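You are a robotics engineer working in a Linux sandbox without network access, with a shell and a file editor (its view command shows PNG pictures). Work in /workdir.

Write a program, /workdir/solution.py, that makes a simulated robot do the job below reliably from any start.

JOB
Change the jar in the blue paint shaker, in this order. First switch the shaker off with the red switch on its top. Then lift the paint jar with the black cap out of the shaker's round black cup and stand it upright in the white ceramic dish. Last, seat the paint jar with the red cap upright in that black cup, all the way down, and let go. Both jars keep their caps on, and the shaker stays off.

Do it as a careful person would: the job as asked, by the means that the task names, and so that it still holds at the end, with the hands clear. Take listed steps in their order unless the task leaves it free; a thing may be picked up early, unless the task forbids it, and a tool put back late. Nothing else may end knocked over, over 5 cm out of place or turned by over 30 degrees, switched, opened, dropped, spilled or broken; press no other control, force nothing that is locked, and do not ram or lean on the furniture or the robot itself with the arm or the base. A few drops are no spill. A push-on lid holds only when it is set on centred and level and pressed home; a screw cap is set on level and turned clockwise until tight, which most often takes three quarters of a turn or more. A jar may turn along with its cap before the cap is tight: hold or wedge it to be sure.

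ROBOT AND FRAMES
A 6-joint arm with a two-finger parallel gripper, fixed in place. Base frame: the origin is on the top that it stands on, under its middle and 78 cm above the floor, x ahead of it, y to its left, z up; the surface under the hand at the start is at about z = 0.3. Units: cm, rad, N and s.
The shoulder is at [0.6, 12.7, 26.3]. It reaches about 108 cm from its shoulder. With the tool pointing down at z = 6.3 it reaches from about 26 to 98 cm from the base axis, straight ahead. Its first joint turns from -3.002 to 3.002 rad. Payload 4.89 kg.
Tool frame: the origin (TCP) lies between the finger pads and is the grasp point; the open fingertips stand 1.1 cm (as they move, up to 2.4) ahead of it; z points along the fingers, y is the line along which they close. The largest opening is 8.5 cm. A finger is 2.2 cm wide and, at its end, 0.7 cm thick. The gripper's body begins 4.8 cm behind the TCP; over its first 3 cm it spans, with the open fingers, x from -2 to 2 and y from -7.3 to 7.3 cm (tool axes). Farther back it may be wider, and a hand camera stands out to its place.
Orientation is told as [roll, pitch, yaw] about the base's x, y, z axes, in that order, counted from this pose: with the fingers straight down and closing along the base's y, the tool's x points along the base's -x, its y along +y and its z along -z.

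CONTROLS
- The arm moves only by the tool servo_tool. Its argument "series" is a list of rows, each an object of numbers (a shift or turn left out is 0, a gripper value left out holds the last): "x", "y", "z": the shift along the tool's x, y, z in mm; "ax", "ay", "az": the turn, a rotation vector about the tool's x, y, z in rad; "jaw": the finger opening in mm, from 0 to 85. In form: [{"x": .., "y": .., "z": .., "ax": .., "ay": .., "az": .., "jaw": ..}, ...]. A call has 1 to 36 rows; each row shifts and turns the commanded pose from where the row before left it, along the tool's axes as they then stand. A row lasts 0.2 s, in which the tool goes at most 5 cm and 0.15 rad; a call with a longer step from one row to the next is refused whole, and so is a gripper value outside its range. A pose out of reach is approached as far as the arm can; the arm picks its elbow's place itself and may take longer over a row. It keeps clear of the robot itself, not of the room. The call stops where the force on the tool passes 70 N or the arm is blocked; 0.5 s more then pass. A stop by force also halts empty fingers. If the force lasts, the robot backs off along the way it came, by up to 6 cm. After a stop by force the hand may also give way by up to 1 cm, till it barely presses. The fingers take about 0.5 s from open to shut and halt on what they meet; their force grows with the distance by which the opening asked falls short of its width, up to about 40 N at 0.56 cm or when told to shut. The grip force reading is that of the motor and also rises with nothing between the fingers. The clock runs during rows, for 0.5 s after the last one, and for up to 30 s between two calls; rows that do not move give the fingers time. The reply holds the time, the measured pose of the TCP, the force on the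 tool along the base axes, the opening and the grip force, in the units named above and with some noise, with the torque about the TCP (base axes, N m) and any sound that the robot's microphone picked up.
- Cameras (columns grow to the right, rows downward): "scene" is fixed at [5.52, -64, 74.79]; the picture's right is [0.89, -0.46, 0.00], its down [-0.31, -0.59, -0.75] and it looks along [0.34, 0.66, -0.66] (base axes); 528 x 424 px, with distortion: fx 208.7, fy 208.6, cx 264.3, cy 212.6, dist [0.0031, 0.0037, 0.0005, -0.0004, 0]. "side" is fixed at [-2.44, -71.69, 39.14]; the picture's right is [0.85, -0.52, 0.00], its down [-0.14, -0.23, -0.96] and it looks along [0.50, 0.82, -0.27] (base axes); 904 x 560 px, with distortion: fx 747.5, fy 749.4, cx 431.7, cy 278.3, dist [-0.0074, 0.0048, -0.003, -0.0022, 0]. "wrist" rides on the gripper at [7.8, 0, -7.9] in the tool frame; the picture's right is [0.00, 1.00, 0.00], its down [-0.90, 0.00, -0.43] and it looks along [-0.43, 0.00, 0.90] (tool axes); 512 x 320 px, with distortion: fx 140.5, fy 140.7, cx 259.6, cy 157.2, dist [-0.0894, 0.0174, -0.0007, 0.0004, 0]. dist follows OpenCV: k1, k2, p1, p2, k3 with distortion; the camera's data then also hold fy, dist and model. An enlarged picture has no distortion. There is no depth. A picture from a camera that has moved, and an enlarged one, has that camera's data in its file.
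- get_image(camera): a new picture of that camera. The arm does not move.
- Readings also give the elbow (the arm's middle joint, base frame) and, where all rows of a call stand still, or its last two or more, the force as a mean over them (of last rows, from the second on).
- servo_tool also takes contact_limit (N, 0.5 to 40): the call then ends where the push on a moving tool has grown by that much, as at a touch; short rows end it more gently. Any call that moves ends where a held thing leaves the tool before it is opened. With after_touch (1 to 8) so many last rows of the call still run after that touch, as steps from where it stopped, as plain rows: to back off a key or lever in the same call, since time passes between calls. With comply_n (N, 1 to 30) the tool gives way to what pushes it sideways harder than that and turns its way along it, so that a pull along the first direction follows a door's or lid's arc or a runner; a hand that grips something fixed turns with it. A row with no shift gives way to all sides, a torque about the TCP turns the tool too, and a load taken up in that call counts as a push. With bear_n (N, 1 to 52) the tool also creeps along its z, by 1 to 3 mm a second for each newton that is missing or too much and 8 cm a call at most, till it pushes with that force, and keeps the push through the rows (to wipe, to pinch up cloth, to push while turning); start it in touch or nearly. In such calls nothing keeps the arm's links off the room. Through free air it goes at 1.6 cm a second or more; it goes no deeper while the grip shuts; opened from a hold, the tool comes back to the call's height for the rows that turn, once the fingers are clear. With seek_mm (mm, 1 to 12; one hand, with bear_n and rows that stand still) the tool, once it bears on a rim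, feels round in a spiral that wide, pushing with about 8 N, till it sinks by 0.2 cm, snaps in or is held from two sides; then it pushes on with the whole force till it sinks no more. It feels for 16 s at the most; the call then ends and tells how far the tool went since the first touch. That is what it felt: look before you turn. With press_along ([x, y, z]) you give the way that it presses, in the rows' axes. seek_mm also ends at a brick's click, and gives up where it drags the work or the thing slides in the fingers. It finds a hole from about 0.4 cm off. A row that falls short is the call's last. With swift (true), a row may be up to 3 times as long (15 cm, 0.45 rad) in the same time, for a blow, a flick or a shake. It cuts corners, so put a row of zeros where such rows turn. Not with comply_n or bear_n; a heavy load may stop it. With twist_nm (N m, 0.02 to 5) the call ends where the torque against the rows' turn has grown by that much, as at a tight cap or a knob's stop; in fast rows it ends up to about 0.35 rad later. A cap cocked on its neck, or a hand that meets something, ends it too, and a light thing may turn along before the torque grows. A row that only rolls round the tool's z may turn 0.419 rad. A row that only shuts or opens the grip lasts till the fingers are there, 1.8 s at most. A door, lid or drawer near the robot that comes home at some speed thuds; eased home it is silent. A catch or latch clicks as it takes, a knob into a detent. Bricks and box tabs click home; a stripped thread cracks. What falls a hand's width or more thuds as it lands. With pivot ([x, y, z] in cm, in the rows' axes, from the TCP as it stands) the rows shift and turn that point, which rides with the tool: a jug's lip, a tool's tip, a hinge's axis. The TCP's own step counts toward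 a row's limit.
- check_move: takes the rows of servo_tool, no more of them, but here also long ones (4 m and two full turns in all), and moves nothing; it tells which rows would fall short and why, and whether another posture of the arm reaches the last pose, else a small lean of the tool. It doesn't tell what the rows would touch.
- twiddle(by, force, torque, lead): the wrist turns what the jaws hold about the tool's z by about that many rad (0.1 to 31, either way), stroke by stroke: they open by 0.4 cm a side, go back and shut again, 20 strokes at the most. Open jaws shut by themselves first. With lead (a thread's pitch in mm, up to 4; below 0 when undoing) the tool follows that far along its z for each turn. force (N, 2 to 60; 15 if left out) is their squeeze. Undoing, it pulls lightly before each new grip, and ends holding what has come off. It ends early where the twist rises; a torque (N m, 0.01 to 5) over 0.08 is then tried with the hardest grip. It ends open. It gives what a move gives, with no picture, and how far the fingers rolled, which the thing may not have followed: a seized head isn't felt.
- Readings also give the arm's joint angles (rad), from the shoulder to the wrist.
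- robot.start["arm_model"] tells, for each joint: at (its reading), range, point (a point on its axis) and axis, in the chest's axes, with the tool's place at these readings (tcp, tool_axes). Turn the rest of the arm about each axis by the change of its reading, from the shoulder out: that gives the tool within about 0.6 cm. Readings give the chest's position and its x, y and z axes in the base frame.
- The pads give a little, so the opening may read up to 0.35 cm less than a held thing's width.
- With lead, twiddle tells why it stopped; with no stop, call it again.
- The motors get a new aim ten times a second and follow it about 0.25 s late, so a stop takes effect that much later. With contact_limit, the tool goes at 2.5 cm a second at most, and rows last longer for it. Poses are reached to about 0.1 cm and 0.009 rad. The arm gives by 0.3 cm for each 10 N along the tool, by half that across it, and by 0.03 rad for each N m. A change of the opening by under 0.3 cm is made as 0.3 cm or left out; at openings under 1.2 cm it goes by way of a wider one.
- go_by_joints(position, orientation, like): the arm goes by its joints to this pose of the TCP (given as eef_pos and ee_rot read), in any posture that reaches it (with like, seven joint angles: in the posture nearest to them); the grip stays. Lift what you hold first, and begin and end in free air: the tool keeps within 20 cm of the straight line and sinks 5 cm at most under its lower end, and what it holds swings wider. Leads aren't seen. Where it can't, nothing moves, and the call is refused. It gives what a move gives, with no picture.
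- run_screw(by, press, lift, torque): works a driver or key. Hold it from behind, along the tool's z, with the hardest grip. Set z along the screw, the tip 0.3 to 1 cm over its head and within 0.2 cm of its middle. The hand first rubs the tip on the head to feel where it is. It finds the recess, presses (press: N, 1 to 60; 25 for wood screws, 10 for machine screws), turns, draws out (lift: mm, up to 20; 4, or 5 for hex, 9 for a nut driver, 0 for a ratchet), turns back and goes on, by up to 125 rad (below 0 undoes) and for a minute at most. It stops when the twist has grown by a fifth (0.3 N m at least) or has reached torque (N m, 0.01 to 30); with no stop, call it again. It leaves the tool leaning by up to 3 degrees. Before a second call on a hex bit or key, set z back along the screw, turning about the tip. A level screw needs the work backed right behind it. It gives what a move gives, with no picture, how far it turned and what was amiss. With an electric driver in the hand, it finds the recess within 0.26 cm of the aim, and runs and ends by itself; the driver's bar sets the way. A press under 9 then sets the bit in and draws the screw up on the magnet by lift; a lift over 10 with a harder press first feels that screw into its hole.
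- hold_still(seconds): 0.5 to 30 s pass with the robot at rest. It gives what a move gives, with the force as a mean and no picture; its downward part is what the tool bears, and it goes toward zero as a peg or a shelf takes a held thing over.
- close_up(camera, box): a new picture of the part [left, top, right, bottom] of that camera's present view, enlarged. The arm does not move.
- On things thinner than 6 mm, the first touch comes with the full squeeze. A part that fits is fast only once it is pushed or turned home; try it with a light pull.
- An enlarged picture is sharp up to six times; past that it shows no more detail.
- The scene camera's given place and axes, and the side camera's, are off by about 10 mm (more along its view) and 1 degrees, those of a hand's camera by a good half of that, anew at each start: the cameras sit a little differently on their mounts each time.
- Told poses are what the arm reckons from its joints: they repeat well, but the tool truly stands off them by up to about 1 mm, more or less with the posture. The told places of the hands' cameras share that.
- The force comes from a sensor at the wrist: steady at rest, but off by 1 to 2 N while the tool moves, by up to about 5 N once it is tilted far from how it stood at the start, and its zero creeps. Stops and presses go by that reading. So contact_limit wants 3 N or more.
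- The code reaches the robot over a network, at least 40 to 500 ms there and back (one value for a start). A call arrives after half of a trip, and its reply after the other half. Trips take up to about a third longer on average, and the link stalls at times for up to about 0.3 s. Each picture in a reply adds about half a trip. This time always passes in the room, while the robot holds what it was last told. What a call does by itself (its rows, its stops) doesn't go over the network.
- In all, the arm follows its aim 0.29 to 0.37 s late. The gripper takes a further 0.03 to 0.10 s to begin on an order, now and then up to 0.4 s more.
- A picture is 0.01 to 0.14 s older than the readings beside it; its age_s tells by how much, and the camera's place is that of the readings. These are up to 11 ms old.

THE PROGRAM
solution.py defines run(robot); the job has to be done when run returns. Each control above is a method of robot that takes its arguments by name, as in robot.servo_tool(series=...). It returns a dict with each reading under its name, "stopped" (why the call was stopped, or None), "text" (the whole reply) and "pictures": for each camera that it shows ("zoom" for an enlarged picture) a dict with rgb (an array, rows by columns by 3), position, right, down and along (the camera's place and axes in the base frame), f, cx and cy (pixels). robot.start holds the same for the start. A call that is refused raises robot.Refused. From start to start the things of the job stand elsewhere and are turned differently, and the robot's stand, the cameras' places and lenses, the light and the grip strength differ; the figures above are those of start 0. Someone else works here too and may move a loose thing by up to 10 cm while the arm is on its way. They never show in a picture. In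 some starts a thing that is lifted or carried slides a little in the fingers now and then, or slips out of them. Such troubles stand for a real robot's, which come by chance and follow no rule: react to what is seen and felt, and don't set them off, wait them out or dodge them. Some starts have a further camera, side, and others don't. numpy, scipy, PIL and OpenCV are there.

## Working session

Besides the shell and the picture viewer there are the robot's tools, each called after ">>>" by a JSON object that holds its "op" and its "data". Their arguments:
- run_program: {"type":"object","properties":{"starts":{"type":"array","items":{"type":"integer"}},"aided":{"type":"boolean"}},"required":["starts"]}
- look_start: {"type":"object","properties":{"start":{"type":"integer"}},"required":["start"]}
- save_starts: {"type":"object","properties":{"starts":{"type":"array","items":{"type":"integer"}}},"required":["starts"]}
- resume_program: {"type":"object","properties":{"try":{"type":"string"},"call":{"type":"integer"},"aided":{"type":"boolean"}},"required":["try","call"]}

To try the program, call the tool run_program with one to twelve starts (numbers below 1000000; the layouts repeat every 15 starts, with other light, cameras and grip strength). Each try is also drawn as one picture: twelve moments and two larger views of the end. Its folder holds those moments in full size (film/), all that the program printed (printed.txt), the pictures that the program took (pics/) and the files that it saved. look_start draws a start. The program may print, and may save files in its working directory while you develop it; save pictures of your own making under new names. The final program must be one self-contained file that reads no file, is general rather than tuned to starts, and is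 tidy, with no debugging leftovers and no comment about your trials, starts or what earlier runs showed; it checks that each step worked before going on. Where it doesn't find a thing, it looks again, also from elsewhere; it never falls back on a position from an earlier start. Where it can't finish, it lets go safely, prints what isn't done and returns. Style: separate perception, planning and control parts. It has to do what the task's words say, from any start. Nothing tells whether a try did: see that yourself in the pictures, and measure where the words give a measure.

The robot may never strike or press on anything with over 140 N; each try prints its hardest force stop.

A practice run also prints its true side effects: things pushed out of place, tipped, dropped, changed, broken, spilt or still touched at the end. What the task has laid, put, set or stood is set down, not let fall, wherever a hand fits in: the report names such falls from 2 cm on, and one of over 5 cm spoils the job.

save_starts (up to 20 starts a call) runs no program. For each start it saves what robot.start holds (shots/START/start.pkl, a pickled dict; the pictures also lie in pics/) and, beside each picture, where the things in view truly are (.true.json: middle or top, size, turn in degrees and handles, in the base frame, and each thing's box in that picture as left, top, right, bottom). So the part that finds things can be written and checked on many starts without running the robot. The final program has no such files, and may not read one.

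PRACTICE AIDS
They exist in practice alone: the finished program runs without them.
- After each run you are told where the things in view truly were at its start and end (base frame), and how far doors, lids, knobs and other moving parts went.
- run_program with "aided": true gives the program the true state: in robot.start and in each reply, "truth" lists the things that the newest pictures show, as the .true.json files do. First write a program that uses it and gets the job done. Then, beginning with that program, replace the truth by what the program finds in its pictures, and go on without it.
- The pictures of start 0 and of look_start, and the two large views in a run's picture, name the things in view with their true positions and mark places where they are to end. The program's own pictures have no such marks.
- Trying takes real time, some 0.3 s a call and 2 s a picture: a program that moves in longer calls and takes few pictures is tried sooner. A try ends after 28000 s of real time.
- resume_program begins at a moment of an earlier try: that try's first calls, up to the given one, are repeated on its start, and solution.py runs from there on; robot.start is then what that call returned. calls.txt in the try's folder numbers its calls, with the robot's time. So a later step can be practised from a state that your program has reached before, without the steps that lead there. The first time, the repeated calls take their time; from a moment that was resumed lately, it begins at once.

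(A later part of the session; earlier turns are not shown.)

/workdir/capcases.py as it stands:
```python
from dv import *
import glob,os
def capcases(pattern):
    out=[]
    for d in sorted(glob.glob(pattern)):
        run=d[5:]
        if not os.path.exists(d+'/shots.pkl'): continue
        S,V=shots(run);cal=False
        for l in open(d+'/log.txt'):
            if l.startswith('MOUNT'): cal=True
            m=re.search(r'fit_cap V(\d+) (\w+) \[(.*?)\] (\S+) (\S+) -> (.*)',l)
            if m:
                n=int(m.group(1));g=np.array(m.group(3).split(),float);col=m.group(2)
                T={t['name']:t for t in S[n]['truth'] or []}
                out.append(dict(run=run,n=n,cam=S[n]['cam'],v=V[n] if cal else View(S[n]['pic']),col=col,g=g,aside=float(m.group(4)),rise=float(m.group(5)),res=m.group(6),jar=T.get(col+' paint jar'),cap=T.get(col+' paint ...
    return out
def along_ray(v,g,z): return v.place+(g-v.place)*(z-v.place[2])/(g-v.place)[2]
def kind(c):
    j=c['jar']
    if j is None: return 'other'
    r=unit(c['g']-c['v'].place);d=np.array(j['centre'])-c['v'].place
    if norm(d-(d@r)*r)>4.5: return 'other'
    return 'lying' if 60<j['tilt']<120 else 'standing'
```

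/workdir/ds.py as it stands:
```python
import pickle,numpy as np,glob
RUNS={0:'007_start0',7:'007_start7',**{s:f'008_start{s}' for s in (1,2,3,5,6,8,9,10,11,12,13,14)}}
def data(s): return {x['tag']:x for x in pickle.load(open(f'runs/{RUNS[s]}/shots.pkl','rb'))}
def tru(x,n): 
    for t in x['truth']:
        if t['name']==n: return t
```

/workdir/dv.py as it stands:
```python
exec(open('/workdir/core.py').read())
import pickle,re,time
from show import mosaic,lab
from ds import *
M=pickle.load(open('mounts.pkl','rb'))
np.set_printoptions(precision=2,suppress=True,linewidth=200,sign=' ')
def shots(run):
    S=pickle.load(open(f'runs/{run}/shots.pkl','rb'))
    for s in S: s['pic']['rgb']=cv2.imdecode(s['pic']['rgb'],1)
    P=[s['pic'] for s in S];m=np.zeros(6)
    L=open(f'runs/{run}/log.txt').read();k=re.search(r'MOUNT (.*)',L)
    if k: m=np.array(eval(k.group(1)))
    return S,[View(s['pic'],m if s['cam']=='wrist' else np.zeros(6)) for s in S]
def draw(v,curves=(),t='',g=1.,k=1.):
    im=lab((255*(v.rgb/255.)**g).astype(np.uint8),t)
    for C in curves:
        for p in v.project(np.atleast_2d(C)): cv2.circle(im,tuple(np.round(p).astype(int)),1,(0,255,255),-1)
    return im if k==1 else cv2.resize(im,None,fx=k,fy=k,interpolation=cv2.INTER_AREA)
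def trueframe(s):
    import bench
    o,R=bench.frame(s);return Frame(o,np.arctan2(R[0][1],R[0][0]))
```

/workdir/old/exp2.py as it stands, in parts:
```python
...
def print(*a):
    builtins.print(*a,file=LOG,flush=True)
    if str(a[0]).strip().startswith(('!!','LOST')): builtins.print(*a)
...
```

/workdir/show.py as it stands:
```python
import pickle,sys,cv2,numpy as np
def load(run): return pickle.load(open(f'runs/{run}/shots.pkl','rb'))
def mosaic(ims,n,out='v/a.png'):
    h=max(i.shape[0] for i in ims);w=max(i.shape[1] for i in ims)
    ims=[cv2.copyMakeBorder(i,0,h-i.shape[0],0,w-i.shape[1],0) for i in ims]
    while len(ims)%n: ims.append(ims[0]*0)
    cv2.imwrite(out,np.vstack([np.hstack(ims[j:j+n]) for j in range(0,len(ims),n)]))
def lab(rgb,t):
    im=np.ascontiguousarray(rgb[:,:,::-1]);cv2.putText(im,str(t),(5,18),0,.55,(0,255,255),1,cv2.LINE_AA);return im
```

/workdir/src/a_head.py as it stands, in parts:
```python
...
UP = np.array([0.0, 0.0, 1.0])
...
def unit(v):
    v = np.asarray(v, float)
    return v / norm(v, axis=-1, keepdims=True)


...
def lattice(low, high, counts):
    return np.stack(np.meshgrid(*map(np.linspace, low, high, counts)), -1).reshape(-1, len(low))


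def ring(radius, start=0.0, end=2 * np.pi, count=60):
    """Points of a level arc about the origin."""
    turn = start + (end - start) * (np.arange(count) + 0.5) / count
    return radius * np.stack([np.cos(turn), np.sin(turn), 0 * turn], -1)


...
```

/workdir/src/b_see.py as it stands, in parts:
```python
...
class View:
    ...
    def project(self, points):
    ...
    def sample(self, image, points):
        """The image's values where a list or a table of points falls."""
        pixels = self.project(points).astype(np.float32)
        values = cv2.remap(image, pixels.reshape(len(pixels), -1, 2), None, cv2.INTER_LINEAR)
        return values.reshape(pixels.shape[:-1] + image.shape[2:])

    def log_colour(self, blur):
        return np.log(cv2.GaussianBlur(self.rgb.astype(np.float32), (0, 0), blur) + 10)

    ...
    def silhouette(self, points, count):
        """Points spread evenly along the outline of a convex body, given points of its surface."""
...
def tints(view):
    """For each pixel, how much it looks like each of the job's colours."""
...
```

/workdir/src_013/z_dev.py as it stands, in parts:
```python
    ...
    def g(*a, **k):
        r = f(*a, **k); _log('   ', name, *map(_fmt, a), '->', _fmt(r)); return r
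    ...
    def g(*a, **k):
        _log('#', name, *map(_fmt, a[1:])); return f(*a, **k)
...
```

>>> {"op": "run_program", "data": {"starts": [39,44], "aided": true}}

```text
start 39: the program ran to its end; ended at 708 s after 357 calls; force stops 0; side effects: paint black tipped; picture: runs/015_start39/film.png
truly, at the start (base frame, cm): paint shaker switch middle [74.0, 17.9, 5.1], turned to 14.0 degrees (shut -14.0, open 14.0); black paint jar middle [75.9, 23.2, 7.8], turned -39.0 degrees; thinner dish middle [38.3, -44.3, 1.2], turned 115.0 degrees; red paint jar middle [53.7, -15.5, 2.5], turned -45.0 degrees; shaker well top [75.9, 23.2, 5.6], turned -37.0 degrees; boom rest middle [27.2, 13.6, 7.5], turned -44.0 degrees; model fire truck middle [34.6, 6.4, 4.4], turned -44.0 degrees; truck cab middle [21.8, 18.7, 6.1], turned -44.0 degrees; rear left wheel middle [41.2, -4.7, 2.5], turned to -0.0 degrees (shut 0.0, open 360.0); front left wheel middle [20.6, 14.1, 2.5], turned to -0.0 degrees (shut 0.0, open 360.0); headlight bezel middle [46.2, 21.1, 0.6], turned -30.0 degrees; model fire axe middle [52.1, 11.8, 0.4], turned -45.0 degrees; magnifier head middle [13.0, 29.7, 47.4], turned to -0.0 degrees (shut -15.0, open 60.0); model fire axe middle [53.0, 11.6, 0.4], turned -45.0 degrees; chrome bumper middle [42.8, 28.1, 1.7], turned 48.0 degrees; paper towel middle [41.5, 26.8, 0.3], its own corners [[24.7, 28.5, 0.3], [44.3, 10.3, 0.7], [58.6, 24.8, 0.3], [38.5, 43.6, 0.3]], 100% lying open
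truly, at the end (base frame, cm): paint shaker switch middle [74.0, 17.9, 5.1], turned to -14.0 degrees (shut -14.0, open 14.0); black paint jar middle [37.3, -42.3, 2.9], turned -140.0 degrees; thinner dish middle [38.2, -44.5, 1.2], turned 115.0 degrees; red paint jar middle [53.6, -16.0, 2.5], turned 101.0 degrees; shaker well top [75.7, 23.7, 5.6], turned 82.0 degrees; red paint jar cap middle [53.6, -16.0, 4.5], turned 101.0 degrees; cocktail stick middle [54.7, -2.2, 0.4], turned -45.0 degrees; wax tin middle [59.1, -30.0, 0.8], turned -45.0 degrees; rear left wheel middle [41.2, -4.7, 2.5], turned to -0.1 degrees (shut 0.0, open 360.0); rinsing jar middle [75.0, -12.7, 4.3], turned -45.0 degrees; plastic offcut middle [52.9, 4.4, 0.4], turned -45.0 degrees; mixing cup middle [73.6, -28.3, 2.1], turned -45.0 degrees; pin drill middle [59.7, 4.8, 0.7], turned -45.0 degrees; boom turntable middle [73.2, 3.2, 3.0], turned -45.0 degrees; wooden stand middle [73.2, 3.2, 1.4], turned -45.0 degrees; boom middle [65.7, 10.7, 4.9], turned to 0.0 degrees (shut 0.0, open 45.0)
truly, parts that move: paint shaker switch turns from -14 (shut) to 14 (open) degrees: 14 at the start, -14 to 14 on the way, -14 at the end; rear left wheel turns from 0 (shut) to 360 (open) degrees: -0 at the start, -0.1 to -0 on the way, -0.1 at the end; front left wheel turns from 0 (shut) to 360 (open) degrees: -0 at the start, -0.1 to -0 on the way, -0.1 at the end; magnifier head turns from -15 (shut) to 60 (open) degrees: -0 at the start, -0 to -0 on the way, -0 at the end; boom turns from 0 (shut) to 45 (open) degrees: 0 at the start, 0 to 0 on the way, 0 at the end; boom extension slides from 0 (shut) to 150 (open) mm: 0 at the start, 0 to 0 on the way, 0 at the end; shaker cup turns from 0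 (shut) to 360 (open) degrees: 128561 at the start, 128561 to 148086 on the way, 148086 at the end; top drawer unit drawer slides from 0 (shut) to 455 (open) mm: 0 at the start, 0 to 0 on the way, 0 at the end

start 44: the program ran to its end; ended at 542 s after 315 calls; force stops 0; side effects: paint black tipped; cocktail stick was pushed out of place; picture: runs/015_start44/film.png
truly, at the start (base frame, cm): paint shaker switch middle [40.3, -65.0, 5.1], turned to 14.0 degrees (shut -14.0, open 14.0); black paint jar middle [42.8, -70.3, 7.8], turned -122.0 degrees; thinner dish middle [39.5, 5.1, 1.2], turned -3.0 degrees; red paint jar middle [31.0, -27.0, 2.5], turned 180.0 degrees; shaker well top [42.8, -70.3, 5.6], turned -120.0 degrees; model fire truck middle [60.1, -29.0, 4.4], turned -179.0 degrees; boom rest middle [70.3, -28.8, 7.5], turned -179.0 degrees; rear right wheel middle [47.7, -32.7, 2.5], turned to -0.0 degrees (shut 0.0, open 360.0); truck cab middle [77.8, -28.7, 6.1], turned -179.0 degrees; red paint jar cap middle [31.0, -27.0, 4.5], turned 180.0 degrees; putty stick middle [46.4, -37.6, 0.5], turned 180.0 degrees; plastic offcut middle [45.6, -38.5, 0.4], turned 180.0 degrees; ladder bracket middle [61.6, -41.4, 0.5], turned -27.0 degrees; front right wheel middle [75.6, -33.0, 2.5], turned to -0.0 degrees (shut 0.0, open 360.0); cocktail stick middle [39.8, -37.1, 0.4], turned 180.0 degrees; magnifier head middle [91.8, -30.2, 47.4], turned to -0.0 degrees (shut -15.0, open 60.0)
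truly, at the end (base frame, cm): paint shaker switch middle [40.3, -65.0, 5.1], turned to -14.0 degrees (shut -14.0, open 14.0); black paint jar middle [38.4, 4.9, 2.9], turned -124.0 degrees; thinner dish middle [39.5, 5.1, 1.2], turned -3.0 degrees; red paint jar middle [30.9, -26.8, 2.5], turned -77.0 degrees; shaker well top [43.3, -69.9, 5.6], turned 18.0 degrees; red paint jar cap middle [30.9, -26.8, 4.5], turned -77.0 degrees; cocktail stick middle [39.8, -37.1, 0.4], turned 118.0 degrees; rear right wheel middle [47.1, -32.6, 2.4], turned to 16.7 degrees (shut 0.0, open 360.0); wax tin middle [17.0, -20.5, 0.8], turned 180.0 degrees; putty stick middle [46.4, -37.6, 0.5], turned 180.0 degrees; plastic offcut middle [45.6, -38.5, 0.4], turned 180.0 degrees; rinsing jar middle [18.0, -44.0, 4.3], turned 180.0 degrees; pin drill middle [41.1, -45.7, 0.7], turned 180.0 degrees; mixing cup middle [8.0, -32.0, 2.1], turned 180.0 degrees; boom turntable middle [30.5, -54.0, 3.0], turned 180.0 degrees; wooden stand middle [30.5, -54.0, 1.4], turned 180.0 degrees
truly, parts that move: paint shaker switch turns from -14 (shut) to 14 (open) degrees: 14 at the start, -14 to 14 on the way, -14 at the end; rear right wheel turns from 0 (shut) to 360 (open) degrees: -0 at the start, -26.5 to 16.7 on the way, 16.7 at the end; front right wheel turns from 0 (shut) to 360 (open) degrees: -0 at the start, -0 to -0 on the way, -0 at the end; magnifier head turns from -15 (shut) to 60 (open) degrees: -0 at the start, -0 to -0 on the way, -0 at the end; rear left wheel turns from 0 (shut) to 360 (open) degrees: -0 at the start, -0 to 5.6 on the way, 5.6 at the end; shaker cup turns from 0 (shut) to 360 (open) degrees: 74957.4 at the start, 74957.4 to 94157.8 on the way, 94157.8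 at the end; boom turns from 0 (shut) to 45 (open) degrees: 0 at the start, 0 to 0 on the way, 0 at the end; boom extension slides from 0 (shut) to 150 (open) mm: 0 at the start, 0 to 0 on the way, 0 at the end
black 2 the jar slipped out of the fingers
red 0 the jar slipped out of the fingers
red 1 the hand met something
```

```bash
cd /workdir && cat > lsum.sh <<'E'
for r in "$@"; do echo $r; grep "TRUTH\|STOOD\|TROUBLE\|# stand_up" runs/$r/log.txt | sed -E "s/'(name|size|yaw|foot_top_z)': (\[[^]]*\]|'[^']*'|[-0-9.]+),? ?//g" | cut -c1-200; done
E
sh lsum.sh 015_start39 015_start44; grep -A22 -m2 "# stand_up" runs/015_start39/log.txt | cut -c1-150;  grep -B12 -A6 "slipped" runs/015_start44/log.txt | cut -c1-150
```

```text
015_start39
TRUTH {'centre': [64.6, -11.4, 2.1], 'tilt': 90, } {'centre': [64.6, -13.3, 2.1], 'tilt': 90, }
# stand_up black F(64.60 -13.30 90.0°)
STOOD {'centre': [38.3, -44.4, 2.6], 'tilt': 0, } {'centre': [38.3, -44.4, 4.6], 'tilt': 0, }
TRUTH {'centre': [63.5, -10.6, 2.8], 'tilt': 40, } {'centre': [63.4, -9.4, 4.3], 'tilt': 40, }
# stand_up black F(63.40 -9.40 -85.2°)
STOOD {'centre': [38.2, -44.3, 2.6], 'tilt': 0, } {'centre': [38.2, -44.3, 4.6], 'tilt': 0, }
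TRUTH {'centre': [41.9, -15.8, 2.1], 'tilt': 90, } {'centre': [41.0, -17.5, 2.1], 'tilt': 90, }
# stand_up black F(41.00 -17.50 62.1°)
STOOD {'centre': [38.3, -44.4, 2.6], 'tilt': 0, } {'centre': [38.3, -44.4, 4.6], 'tilt': 0, }
TRUTH {'centre': [36.1, -44.2, 3.1], 'tilt': 119, } {'centre': [37.7, -44.7, 2.1], 'tilt': 119, }
# stand_up black F(37.70 -44.70 162.6°)
STOOD {'centre': [37.3, -42.3, 2.9], 'tilt': 56, } {'centre': [36.6, -40.9, 4.0], 'tilt': 56, }
TRUTH {'centre': [50.0, 7.2, 2.1], 'tilt': 90, } {'centre': [50.7, 5.5, 2.1], 'tilt': 90, }
# stand_up red F(50.70 5.50 112.4°)
STOOD {'centre': [53.7, -15.7, 2.5], 'tilt': 0, } {'centre': [53.7, -15.7, 4.5], 'tilt': 0, }
TRUTH {'centre': [38.2, -16.7, 2.8], 'tilt': 40, } {'centre': [38.3, -17.9, 4.3], 'tilt': 40, }
# stand_up red F(38.30 -17.90 94.8°)
STOOD {'centre': [53.6, -16.2, 2.5], 'tilt': 0, } {'centre': [53.6, -16.2, 4.5], 'tilt': 0, }
TRUTH {'centre': [59.9, -9.4, 2.1], 'tilt': 90, } {'centre': [59.3, -11.3, 2.1], 'tilt': 90, }
# stand_up red F(59.30 -11.30 72.5°)
STOOD {'centre': [53.6, -16.0, 2.5], 'tilt': 0, } {'centre': [53.6, -16.0, 4.5], 'tilt': 0, }
015_start44
TRUTH {'centre': [25.8, -36.4, 2.0], 'tilt': 88, } {'centre': [27.6, -37.1, 2.1], 'tilt': 88, }
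# stand_up black F(27.60 -37.10 158.7°)
STOOD {'centre': [39.5, 5.1, 2.6], 'tilt': 0, } {'centre': [39.5, 5.1, 4.6], 'tilt': 0, }
TRUTH {'centre': [32.8, -36.2, 2.8], 'tilt': 39, } {'centre': [32.0, -37.2, 4.3], 'tilt': 39, }
# stand_up black F(32.00 -37.20 51.3°)
STOOD {'centre': [39.7, 5.1, 2.6], 'tilt': 0, } {'centre': [39.7, 5.1, 4.6], 'tilt': 0, }
TRUTH {'centre': [42.1, -18.3, 2.1], 'tilt': 90, } {'centre': [42.5, -16.4, 2.1], 'tilt': 90, }
# stand_up black F(42.50 -16.40 -101.9°)
!! TROUBLE the jar slipped out of the fingers
TRUTH {'centre': [38.4, 4.9, 2.9], 'tilt': 180, } {'centre': [38.4, 4.9, 1.0], 'tilt': 180, }
TRUTH {'centre': [32.3, -40.9, 2.1], 'tilt': 90, } {'centre': [34.0, -41.8, 2.1], 'tilt': 90, }
# stand_up red F(34.00 -41.80 152.1°)
!! TROUBLE the jar slipped out of the fingers
!! TROUBLE the hand met something
TRUTH {'centre': [29.6, -35.0, 2.1], 'tilt': 90, } {'centre': [30.4, -36.8, 2.1], 'tilt': 90, }
# stand_up red F(30.40 -36.80 114.0°)
STOOD {'centre': [30.9, -26.8, 2.5], 'tilt': 0, } {'centre': [30.9, -26.8, 4.5], 'tilt': 0, }
# stand_up black F(64.60 -13.30 90.0°)
# travel P(64.60 -13.72 14.82 y1.57 l0.36)
  [74] servo 26  t 146.6 [64.58, -13.72, 14.83] F [-0.7, 0.7, 0.1] op 5.4 0.1   
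  [75] servo 14 8 t 150.3 [64.54, -13.76, 8.31] F [-0.9, 0.2, 0.2] op 5.4 0.1   
LYING black -1 37 [64.6, -11.4, 2.1] [64.6, -13.3, 2.1]
  [77] servo 11 8 t 153.8 [64.69, -13.77, 3.2] F [-0.9, 0.4, -0.2] op 5.4 0.1   
# lift black
  [78] servo 3  t 155.5 [64.64, -13.73, 3.18] F [-1.3, -0.1, 0.2] op 3.24 33.7   
  [79] servo 6 8 t 157.6 [64.6, -13.71, 5.83] F [-0.6, 0.3, -0.7] op 3.24 33.8   
  [80] servo 10  t 160.4 [64.64, -13.73, 14.79] F [-1.3, 0.0, -1.3] op 3.24 33.4   
# approach dish
# sightings dish
# pose_over dish F(38.48 -44.30 0.0°)
# pose_over dish F(38.48 -44.30 0.0°)
# travel P(38.30 -44.06 14.86 y-0.94 l0.25)
  [81] servo 23  t 166.0 [38.3, -43.96, 15.07] F [-0.9, 0.0, -0.7] op 3.24 34.4   
    circles V38 5 [ 38.48 -44.3    2.5 ] 22 -> [[ 38.56 -44.63   2.5 ] [ 48.56 -60.05   2.5 ]]
    circles V39 5 [ 38.56 -44.63   2.5 ] 9 2 -> [[ 38.31 -44.46   2.5 ]]
    fit_rim V39 [ 38.31 -44.46   2.5 ] 3.14 0.5 -> [ 38.4  -44.35   0.4 ]
    fit_dish V39 [ 38.56 -44.63   2.5 ] -> [ 38.4  -44.35   0.4 ]
# travel P(38.76 -44.83 14.24 y-0.94 l-1.10)
  [84] servo 14  t 170.4 [38.81, -44.84, 14.24] F [-0.4, 0.2, -0.6] op 3.24 33.8   
  [85] servo 16 8 t 174.5 [38.81, -44.85, 6.51] F [-0.2, 0.7, 0.0] op 3.24 33.9   
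--
# stand_up black F(63.40 -9.40 -85.2°)
# travel P(63.36 -8.98 14.82 y-1.49 l0.36)
  [120] servo 7  t 237.9 [63.36, -8.94, 14.83] F [-0.4, 0.9, -0.1] op 5.43 0.1   
  [121] servo 9 8 t 240.6 [63.32, -9.0, 10.44] F [-0.8, -0.3, 0.0] op 5.43 0.0   
LYING black -1 56 [63.5, -10.6, 2.8] [63.4, -9.4, 4.3]
  [123] servo 11 8 t 244.0 [63.29, -9.01, 5.38] F [-0.8, 0.5, -0.1] op 5.43 0.0   
# lift black
  [124] servo 3  t 245.7 [63.39, -8.91, 5.42] F [-1.0, 0.5, 1.0] op 3.2 33.9   
  [125] servo 6 8 t 247.9 [63.34, -8.94, 7.91] F [-1.1, -0.2, -0.5] op 3.2 34.1   
  [126] servo 8  t 250.4 [63.34, -8.94, 14.83] F [-0.2, 0.0, -0.7] op 3.2 34.1   
# approach dish
# sightings dish
# pose_over dish F(38.40 -44.35 0.0°)
# pose_over dish F(38.40 -44.35 0.0°)
# travel P(38.23 -44.11 14.86 y-0.94 l0.25)
  [127] servo 21  t 255.6 [38.35, -44.13, 14.92] F [-0.4, 0.2, -0.3] op 3.2 33.6   
    circles V57 5 [ 38.4  -44.35   2.5 ] 22 -> [[ 38.49 -44.68   2.5 ] [ 47.65 -58.85   2.5 ] [ 49.74 -63.85   2.5 ]]
    circles V58 5 [ 38.49 -44.68   2.5 ] 9 2 -> [[ 38.24 -44.52   2.5 ]]
    fit_rim V58 [ 38.24 -44.52   2.5 ] 3.14 0.5 -> [ 38.4  -44.36   0.4 ]
    fit_dish V58 [ 38.49 -44.68   2.5 ] -> [ 38.4  -44.36   0.4 ]
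# travel P(38.64 -44.69 14.83 y-0.94 l-0.34)
  [130] servo 7  t 258.7 [38.62, -44.73, 14.84] F [-0.9, -0.1, -0.6] op 3.2 33.8   
  [131] servo 16 8 t 262.8 [38.58, -44.68, 6.89] F [-0.4, 0.3, -0.2] op 3.2 33.3   
LYING black 71 72 [42.1, -18.3, 2.1] [42.5, -16.4, 2.1]
LYING black 73 74 [42.1, -18.3, 2.1] [42.5, -16.4, 2.1]
# stand_up black F(42.50 -16.40 -101.9°)
# travel P(42.59 -15.99 14.82 y-1.78 l0.36)
  [164] servo 5  t 297.3 [42.5, -15.98, 14.78] F [0.8, -0.8, -0.4] op 5.38 0.0   
  [165] servo 14 8 t 301.1 [42.65, -15.89, 8.18] F [0.5, -0.5, 0.2] op 5.38 0.2   
LYING black -1 76 [42.1, -18.3, 2.1] [42.5, -16.4, 2.1]
  [167] servo 10 8 t 304.3 [42.58, -15.99, 3.31] F [0.8, -0.4, 0.6] op 5.38 0.0   
# lift black
  [168] servo 3  t 306.0 [42.58, -15.99, 3.31] F [1.0, -0.1, 0.4] op 3.2 43.7   
  [169] servo 6 8 t 308.1 [42.58, -16.01, 5.87] F [1.3, -0.3, -1.0] op 3.2 43.2   
  [170] servo 10  t 309.8 [42.56, -16.02, 9.95] F [0.5, -0.5, -0.8] op 0.0 35.4 stopped in row 5: the held thing left the tool; the commanded pose is 
!! TROUBLE the jar slipped out of the fingers
# back_off
  [171] hold_ 0  t 312.5 [42.56, -16.03, 9.96] F [0.6, -0.6, -0.7] op 0.0 35.4   
  [172] servo 3  t 314.4 [42.56, -16.02, 9.95] F [0.5, -0.6, -0.7] op 5.42 0.2   
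  [173] servo 7  t 316.6 [42.55, -15.99, 14.82] F [0.9, -0.7, -0.8] op 5.42 0.0   
# pick_up black
# approach black jar
--
# stand_up red F(34.00 -41.80 152.1°)
# travel P(34.37 -42.00 14.82 y-3.63 l0.36)
  [252] servo 20  t 419.4 [34.32, -41.92, 14.85] F [-0.6, -1.1, 0.4] op 5.38 0.0   
  [253] servo 14 8 t 423.1 [34.33, -41.96, 8.2] F [-0.2, -0.6, 1.3] op 5.38 0.1   
LYING red -1 128 [32.3, -40.9, 2.1] [34.0, -41.8, 2.1]
  [255] servo 10 8 t 426.4 [34.39, -41.97, 3.18] F [-0.3, -0.5, 1.0] op 5.38 0.1   
# lift red
  [256] servo 3  t 428.1 [34.39, -41.98, 3.19] F [-0.4, -0.6, 1.3] op 3.24 43.8   
  [257] servo 6 8 t 430.1 [34.4, -41.98, 5.78] F [-0.2, -0.8, 0.2] op 3.24 43.8   
  [258] servo 10  t 433.1 [34.41, -42.0, 14.85] F [-0.3, -0.5, -0.2] op 3.24 44.0   
# travel P(31.03 -27.43 14.24 y-2.04 l-1.10)
  [259] servo 21  t 436.1 [32.67, -34.36, 14.59] F [-0.6, -1.1, -1.7] op 0.0 35.4 stopped in row 12: the held thing left the tool; the commanded pose 
!! TROUBLE the jar slipped out of the fingers
# put_back
# back_off
  [260] hold_ 0  t 438.9 [32.68, -34.36, 14.58] F [-0.6, -1.1, -1.6] op 0.0 35.4   
  [261] servo 3  t 440.8 [32.68, -34.36, 14.58] F [-0.8, -1.1, -1.6] op 5.42 0.0   
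# pick_up red
# approach red jar
```

```bash
cd /workdir && grep -B24 -A3 "met something" runs/015_start44/log.txt | cut -c1-150; cat > t39.py <<'E'
from dv import *
ims=[]
for r in ('015_start39','015_start44'):
    S,V=shots(r)
    for l in open(f'runs/{r}/log.txt'):
        if l.startswith('LYING black'):
            n=int(l.split()[3])
            if S[n]['cam']=='wrist': ims.append(cv2.resize(draw(V[n],t=r[-2:]+' '+str(n)),(400,250)))
mosaic(ims[:25],5)
E
python t39.py
```

```text
  [259] servo 21  t 436.1 [32.67, -34.36, 14.59] F [-0.6, -1.1, -1.7] op 0.0 35.4 stopped in row 12: the held thing left the tool; the commanded pose 
!! TROUBLE the jar slipped out of the fingers
# put_back
# back_off
  [260] hold_ 0  t 438.9 [32.68, -34.36, 14.58] F [-0.6, -1.1, -1.6] op 0.0 35.4   
  [261] servo 3  t 440.8 [32.68, -34.36, 14.58] F [-0.8, -1.1, -1.6] op 5.42 0.0   
# pick_up red
# approach red jar
# sightings red jar
# pose_over red jar F(33.12 -34.21 0.0°)
# pose_over red jar F(33.12 -34.21 0.0°)
# travel P(32.97 -33.95 14.86 y-1.08 l0.25)
  [262] servo 18  t 445.3 [32.93, -33.96, 14.87] F [0.5, -0.4, -0.7] op 5.42 0.0   
    fit_cap V129 red [ 33.12 -34.21   4.77] 1 1.2 -> None
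    blobs V130 arr 1.75 [ 33.12 -34.21   4.77] 22 -> [[ 35.62 -34.77   4.77] [ 38.68 -26.02   4.77] [ 29.93 -51.83   4.77]]
    fit_cap V131 red [ 35.62 -34.77   4.77] 2 2.8 -> [ 35.9  -35.29   5.22]
# pose_over red jar F(35.90 -35.29 0.0°)
# pose_over red jar F(35.90 -35.29 0.0°)
# travel P(35.71 -35.07 14.86 y-0.87 l0.25)
  [266] servo 2  t 447.8 [35.71, -35.05, 14.9] F [0.0, -0.6, -0.8] op 5.42 0.1   
    fit_cap V132 red [ 35.9  -35.29   5.22] 1 1.2 -> [ 35.92 -35.36   5.23]
  [268] servo 12 8 t 451.6 [35.71, -35.12, 8.97] F [0.2, -0.9, -0.6] op 5.42 0.0   
    fit_cap V133 red [ 35.92 -35.36   5.23] 1 1.2 -> [ 35.94 -35.38   5.12]
  [270] servo 7 8 t 454.4 [35.79, -35.27, 6.25] F [0.4, -1.4, 2.9] op 5.5 0.7 stopped in row 7: the force on the tool changed by as much as was asked;
!! TROUBLE the hand met something
# back_off
  [271] servo 3  t 455.9 [35.8, -35.26, 6.27] F [0.0, -1.0, 3.2] op 5.5 0.9   
  [272] servo 10  t 458.8 [35.82, -35.25, 14.73] F [0.4, -1.1, -1.4] op 5.42 0.0   
```

View /workdir/v/a.png

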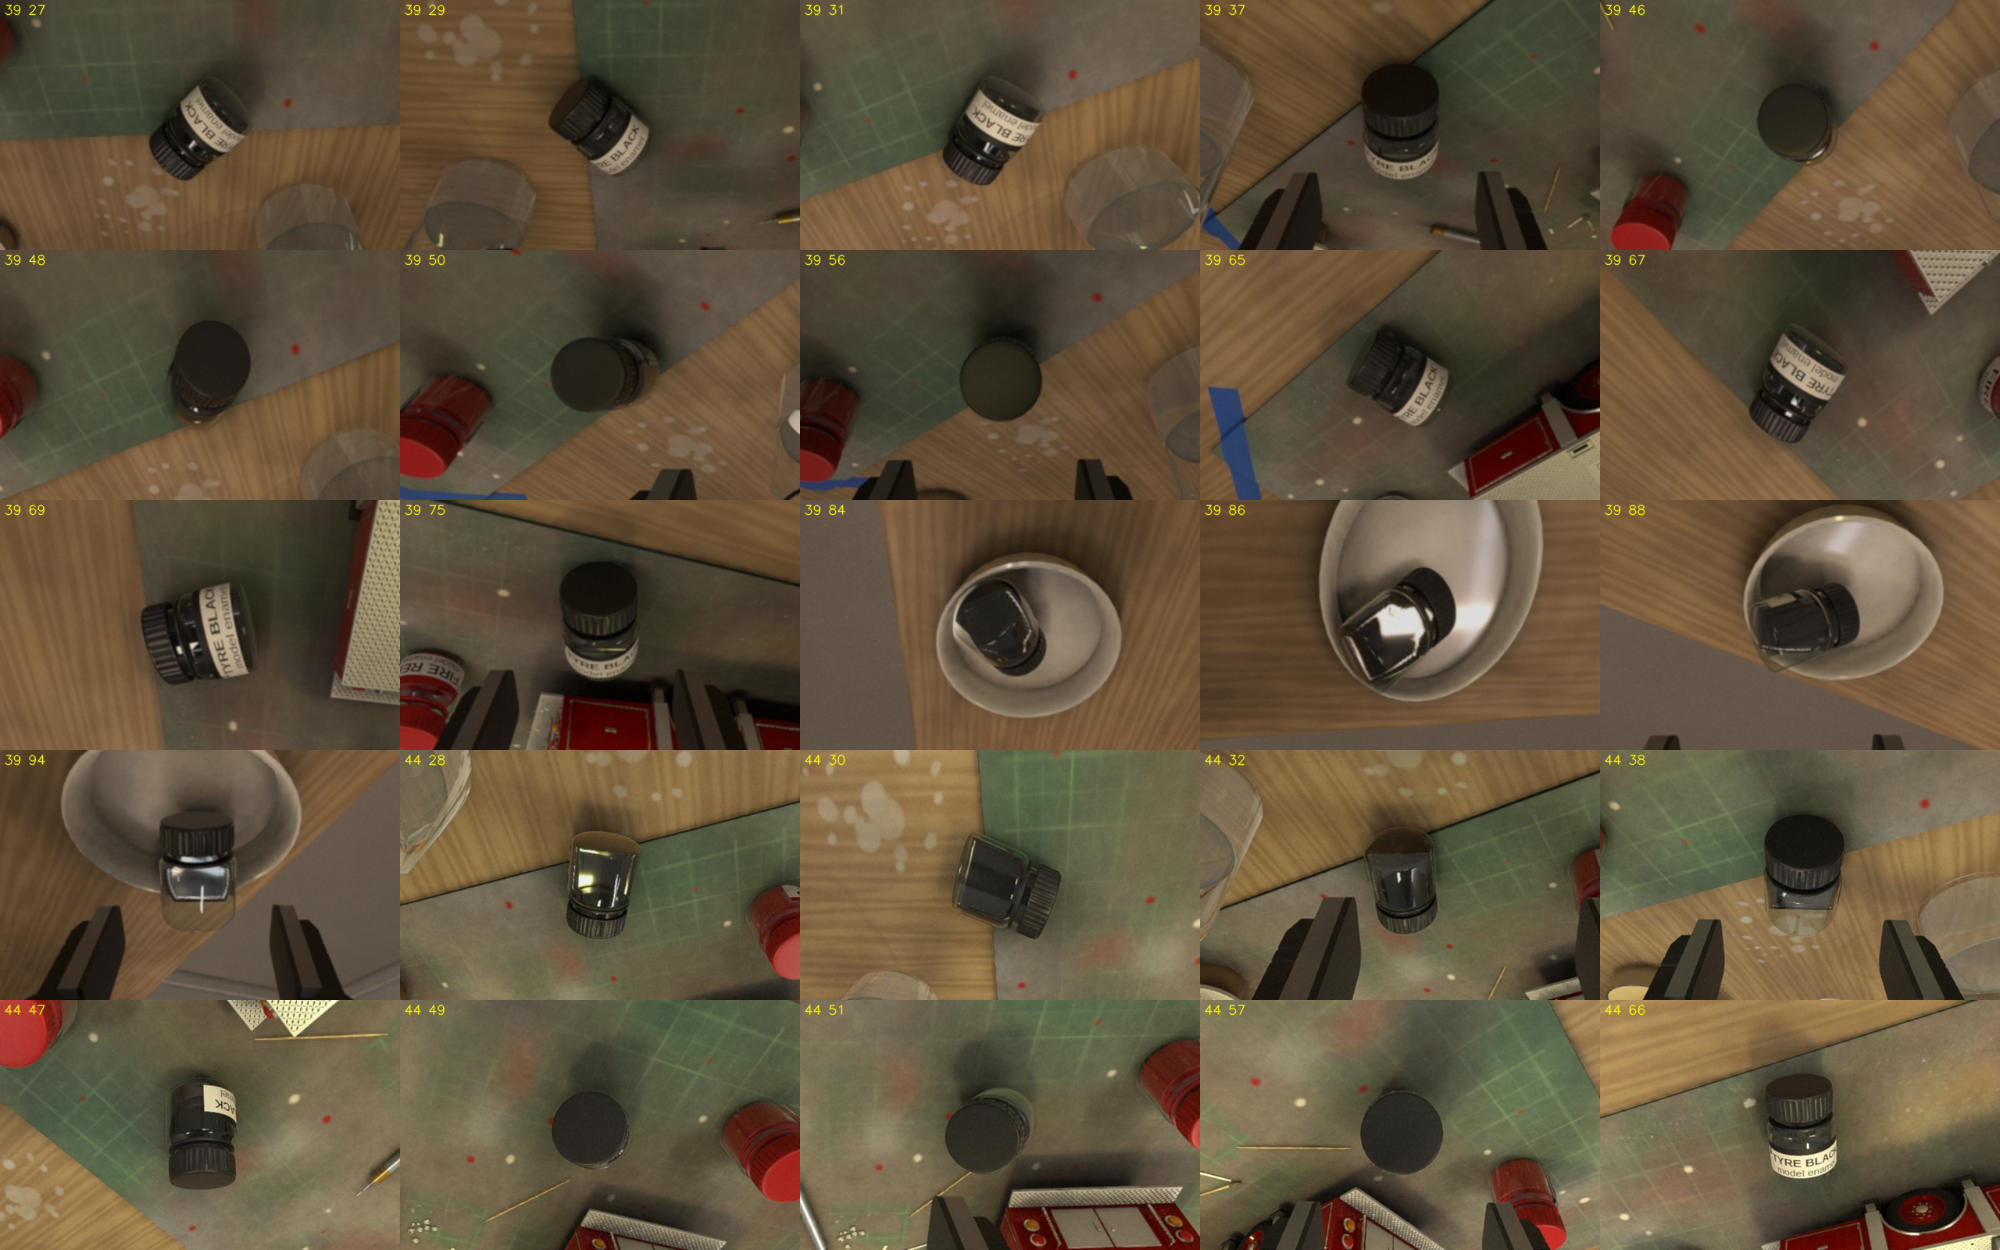

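```bash
cd /workdir && cat > proto.py <<'E'
from capcases import *
def jar_axis(yaw,tilt): return np.array([np.sin(tilt)*np.cos(yaw),np.sin(tilt)*np.sin(yaw),-np.cos(tilt)])
def rest_height(tilt):
    c,s=np.cos(tilt),np.sin(tilt)
    return 0.25+max(4.17*c+1.25*s,3.6*c+1.75*s,0.6*abs(c)+1.62*s)
def outline(view,cap,axis):
    """points, normals(px), cap skin"""
    across=unit(np.cross(axis,view.place-cap)+1e-6);front=np.cross(across,axis);M=np.array([front,across,axis])
    tube=lambda r,*ss: cap+np.vstack([ring(r,count=48)+(s-0.6)*UP for s in ss])@M
    parts=[tube(1.6,0,1.2),np.vstack([tube(1.75,2.2,4.4),tube(1.5,1.6,4.72)])]
    if axis@(view.place-cap)>0: parts=parts[::-1]
    pts=[];nor=[];hull=None
    for body in parts:
        px=view.project(body);per=cv2.arcLength(cv2.convexHull(px.astype(np.float32)),True)*norm(view.place-cap)/view.focal[0]
        line=view.silhouette(body,int(per/0.25));p=view.project(line)
        t=unit(np.roll(p,-1,0)-np.roll(p,1,0));keep=np.ones(len(p),bool)
        if hull is not None: keep=np.array([cv2.pointPolygonTest(hull,tuple(map(float,q)),False)<0 for q in p])
        hull=p.astype(np.float32);pts.append(line[keep]);nor.append(t[keep])
    return np.vstack(pts),np.vstack(nor),cap+np.vstack([ring(1.5,-1,1,7)+s*UP for s in(-.3,.3)])@M
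class Ori:
    def __init__(s,view,blur):
        im=view.log_colour(blur);g=np.gradient(im,axis=1)+1j*np.gradient(im,axis=0);g*=2.4*blur
        f=(g**2).sum(-1);m=(abs(g)**2).sum(-1);f=f/(m+1e-9)*np.sqrt(m)/(np.sqrt(m)+0.2)
        s.f=np.dstack([f.real,f.imag]).astype(np.float32);s.view=view
    def score(s,pts,tan):
        k=-(tan[:,0]+1j*tan[:,1])**2
        return (s.view.sample(s.f,pts)*np.c_[k.real,k.imag]).sum(-1).mean(-1)
def fit_any(view,colour,guess,aside=2.0,tilts=(0,0.34,0.68,1.0,1.3,1.57,1.9,2.3,2.7,np.pi),dbg=False):
    scale=view.focal[0]/norm(view.place-guess)
    coarse,fine,tint=Ori(view,0.13*scale),Ori(view,max(1.,0.05*scale)),tints(view)[colour]
    def value(edges,cap,yaw,tilt,shifts):
        pts,tan,skin=outline(view,cap,jar_axis(yaw,tilt))
        return edges.score(pts+shifts[:,None],tan),view.sample(tint,skin+shifts[:,None]).mean(1)
    def best(edges,cap,yaw,tilt,shifts):
        e,t=value(edges,cap,yaw,tilt,shifts);i=np.argmax(e+0.3*t);return e[i]+0.3*t[i],cap+shifts[i],yaw,tilt,e[i],t[i]
    wide=lattice((-aside,-aside,0),(aside,aside,0),(21,21,1));near=lattice((-.2,-.2,0),(.2,.2,0),(7,7,1))
    fits=[]
    for tilt in tilts:
        for yaw in np.linspace(0,2*np.pi,max(1,int(20*np.sin(tilt)+.5)),endpoint=False):
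            a=jar_axis(yaw,tilt);mid=along_ray(view,guess,rest_height(tilt)+1.4*a[2])
            fits.append(best(coarse,mid-1.4*a,yaw,tilt,wide))
    fits.sort(key=lambda f:-f[0]);out=[]
    for f in fits[:6]:
        f=best(fine,*f[1:4],near)
        for step in (0.12,0.12,0.05,0.05):
            c=[f]
            for dy,dt in ((1,0),(-1,0),(0,1),(0,-1)):
                a0=jar_axis(*f[2:4]);yaw,tilt=f[2]+dy*step/max(np.sin(f[3]),.2),abs(f[3]+dt*step);a=jar_axis(yaw,tilt)
                mid=along_ray(view,f[1]+1.4*a0,rest_height(tilt)+1.4*a[2]);c.append(best(fine,mid-1.4*a,yaw,tilt,near))
            f=max(c,key=lambda f:f[0])
        out.append(f)
    out.sort(key=lambda f:-f[0]);return out
def lyingcases(pattern):
    out=[]
    for d in sorted(glob.glob(pattern)):
        run=d[5:];S,V=shots(run)
        for l in open(d+'/log.txt'):
            m=re.match(r'LYING (\w+) (\S+) (\d+) (\[.*?\]) (\[.*?\])',l)
            if m:
                n=int(m.group(3));out.append(dict(run=run,n=n,col=m.group(1),cam=S[n]['cam'],v=V[n],full=V[int(m.group(2))] if int(m.group(2))>=0 else None,mid=np.array(eval(m.group(4))),cap=np.array(eval(m.group(5)))))
    return out
if __name__=='__main__':
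    import sys
    rng=np.random.default_rng(0);ims=[]
    for c in lyingcases(sys.argv[1]):
        if c['cam']!='wrist': continue
        t0=time.time();o=fit_any(c['v'],c['col'],c['mid']+np.r_[rng.uniform(-1,1,2),0]);f=o[0];a=jar_axis(*f[2:4]);ta=unit(c['mid']-c['cap'])
        ang=np.degrees(np.arccos(np.clip(a@ta,-1,1)));alt=[g[0] for g in o if jar_axis(*g[2:4])@a<.85]
        print(c['run'][9:],c['n'],c['col'],'tilt %3.0f fit %3.0f'%(np.degrees(np.arccos(-ta[2])),np.degrees(f[3])),'ang %3.0f'%ang,f[1]-c['cap'],'e %.2f t %.2f'%f[4:],'margin %.2f'%(f[0]-max(alt+[0])),'%.1fs'%(time.time()-t0),'<<<' if ang>12 else '')
        if ang>12: ims.append(draw(c['v'],[outline(c['v'],f[1],a)[0]],t=c['run'][9:]+' '+str(c['n'])))
    if ims: mosaic(ims[:12],4)
E
time python proto.py 'runs/015*'
```

```text
39 27 black tilt  90 fit 109 ang  20 [ 0.06  0.14 -0.12] e 0.47 t 0.77 margin 0.02 0.9s <<<
39 29 black tilt  90 fit  77 ang  17 [-0.49 -0.14  0.65] e 0.46 t 1.00 margin 0.00 0.9s <<<
39 31 black tilt  90 fit  87 ang   4 [-0.04 -0.13  0.08] e 0.50 t 0.89 margin 0.08 1.0s 
39 37 black tilt  90 fit  84 ang   6 [-0.06  0.07  0.25] e 0.66 t 1.00 margin 0.21 0.7s 
39 46 black tilt  39 fit 151 ang 157 [-0.66 -1.3  -2.73] e 0.56 t 1.00 margin 0.00 0.7s <<<
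39 48 black tilt  39 fit 187 ang 148 [ 0.24 -0.56 -3.65] e 0.59 t 1.00 margin 0.01 0.7s <<<
39 50 black tilt  39 fit 129 ang 153 [-1.26 -2.65 -2.41] e 0.59 t 1.00 margin 0.05 0.8s <<<
39 56 black tilt  39 fit  48 ang   9 [ 0.05 -0.5  -0.31] e 0.69 t 1.00 margin 0.11 0.7s 
39 65 black tilt  90 fit  26 ang  75 [-1.09  0.87  2.44] e 0.43 t 1.00 margin 0.01 0.7s <<<
39 67 black tilt  90 fit  46 ang 135 [ 1.05  2.56  1.95] e 0.40 t 0.86 margin 0.05 0.8s <<<
39 69 black tilt  90 fit  83 ang   7 [ 0.61  0.89  0.32] e 0.39 t 0.99 margin 0.02 0.9s 
39 75 black tilt  90 fit  84 ang   6 [ 0.01  0.1   0.25] e 0.70 t 0.96 margin 0.23 0.7s 
39 84 black tilt 121 fit 125 ang   5 [ 0.21 -0.15 -0.18] e 0.61 t 1.00 margin 0.09 0.7s 
39 86 black tilt 121 fit 119 ang   2 [-0.09 -0.1  -0.14] e 0.64 t 1.00 margin 0.16 0.9s 
39 88 black tilt 121 fit 119 ang   2 [-0.01 -0.23 -0.14] e 0.56 t 1.00 margin 0.09 0.7s 
39 94 black tilt 121 fit 148 ang  27 [-1.51  0.55 -0.48] e 0.43 t 0.91 margin 0.04 0.7s <<<
39 103 red tilt  90 fit  87 ang   3 [ 0.02 -0.02  0.08] e 0.53 t 1.00 margin 0.14 0.7s 
39 105 red tilt  90 fit  90 ang   2 [ 0.06  0.1  -0.1 ] e 0.43 t 1.00 margin 0.04 0.7s 
39 107 red tilt  90 fit  90 ang   2 [ 0.12  0.   -0.1 ] e 0.40 t 1.00 margin 0.09 0.7s 
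39 113 red tilt  90 fit  81 ang   9 [ 0.    0.    0.42] e 0.51 t 1.00 margin 0.05 0.7s 
39 120 red tilt  39 fit  32 ang  43 [-0.05  0.13  0.15] e 0.65 t 1.00 margin 0.02 0.7s <<<
39 122 red tilt  39 fit 129 ang 140 [ 2.15  1.99 -2.41] e 0.64 t 1.00 margin 0.02 0.7s <<<
39 124 red tilt  39 fit   6 ang  40 [ 0.05  0.05  0.22] e 0.63 t 1.00 margin 0.06 1.0s <<<
39 130 red tilt  39 fit  45 ang   7 [-0.04  0.55 -0.21] e 0.68 t 1.00 margin 0.05 0.7s 
39 137 red tilt  90 fit  83 ang   7 [ 0.08  0.25  0.32] e 0.59 t 0.93 margin 0.11 0.7s 
39 139 red tilt  90 fit  90 ang   0 [ 0.2   0.05 -0.1 ] e 0.47 t 1.00 margin 0.10 0.7s 
39 141 red tilt  90 fit  87 ang   3 [-0.01 -0.04  0.08] e 0.53 t 1.00 margin 0.18 0.8s 
39 147 red tilt  90 fit  85 ang   5 [ 0.04  0.2   0.18] e 0.68 t 1.00 margin 0.13 0.7s 
44 28 black tilt  87 fit  87 ang   0 [ 0.03  0.04  0.08] e 0.52 t 0.78 margin 0.08 0.7s 
44 30 black tilt  87 fit  92 ang   7 [ 0.01 -0.05 -0.21] e 0.41 t 1.00 margin 0.10 0.8s 
44 32 black tilt  87 fit  87 ang   4 [ 0.12 -0.03  0.08] e 0.52 t 0.86 margin 0.04 0.7s 
44 38 black tilt  87 fit  80 ang   7 [ 0.28 -0.05  0.49] e 0.56 t 0.99 margin 0.11 0.8s 
44 47 black tilt  40 fit  35 ang   6 [ 0.24  0.1   0.08] e 0.50 t 1.00 margin 0.06 0.8s 
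44 49 black tilt  40 fit  32 ang  10 [ 0.03 -0.02  0.15] e 0.60 t 1.00 margin 0.24 0.8s 
44 51 black tilt  40 fit 132 ang 152 [ 2.56  0.83 -2.44] e 0.53 t 0.99 margin 0.02 0.8s <<<
44 57 black tilt  40 fit  44 ang   4 [ 0.27  0.17 -0.17] e 0.71 t 1.00 margin 0.23 0.9s 
44 66 black tilt  90 fit  81 ang   9 [ 0.2   0.06  0.42] e 0.53 t 0.93 margin 0.04 0.9s 
44 68 black tilt  90 fit  87 ang   4 [ 0.13 -0.03  0.08] e 0.53 t 0.97 margin 0.15 1.1s 
44 70 black tilt  90 fit  80 ang  10 [ 0.24  0.07  0.49] e 0.46 t 0.98 margin 0.02 0.9s 
44 76 black tilt  90 fit  81 ang   9 [ 0.2   0.23  0.42] e 0.63 t 0.95 margin 0.15 1.0s 
44 118 red tilt  90 fit  87 ang   3 [ 0.05  0.05  0.08] e 0.56 t 1.00 margin 0.22 0.9s 
44 120 red tilt  90 fit  87 ang   3 [ 0.07  0.06  0.08] e 0.57 t 1.00 margin 0.21 1.0s 
44 122 red tilt  90 fit  90 ang   0 [ 0.13  0.05 -0.1 ] e 0.56 t 1.00 margin 0.22 1.2s 
44 128 red tilt  90 fit  88 ang   2 [ 0.13  0.    0.01] e 0.63 t 1.00 margin 0.20 0.9s 
44 139 red tilt  90 fit  88 ang   2 [ 0.23  0.08  0.01] e 0.57 t 1.00 margin 0.21 0.9s 
44 141 red tilt  90 fit  95 ang   6 [ 0.22  0.15 -0.18] e 0.48 t 1.00 margin 0.15 0.9s 
44 143 red tilt  90 fit  90 ang   1 [ 0.08  0.05 -0.1 ] e 0.46 t 1.00 margin 0.13 0.9s 
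44 149 red tilt  90 fit  80 ang  10 [ 0.31 -0.05  0.49] e 0.61 t 1.00 margin 0.11 0.9s 
real	0m41.541s
user	0m41.547s
sys	0m0.168s
```

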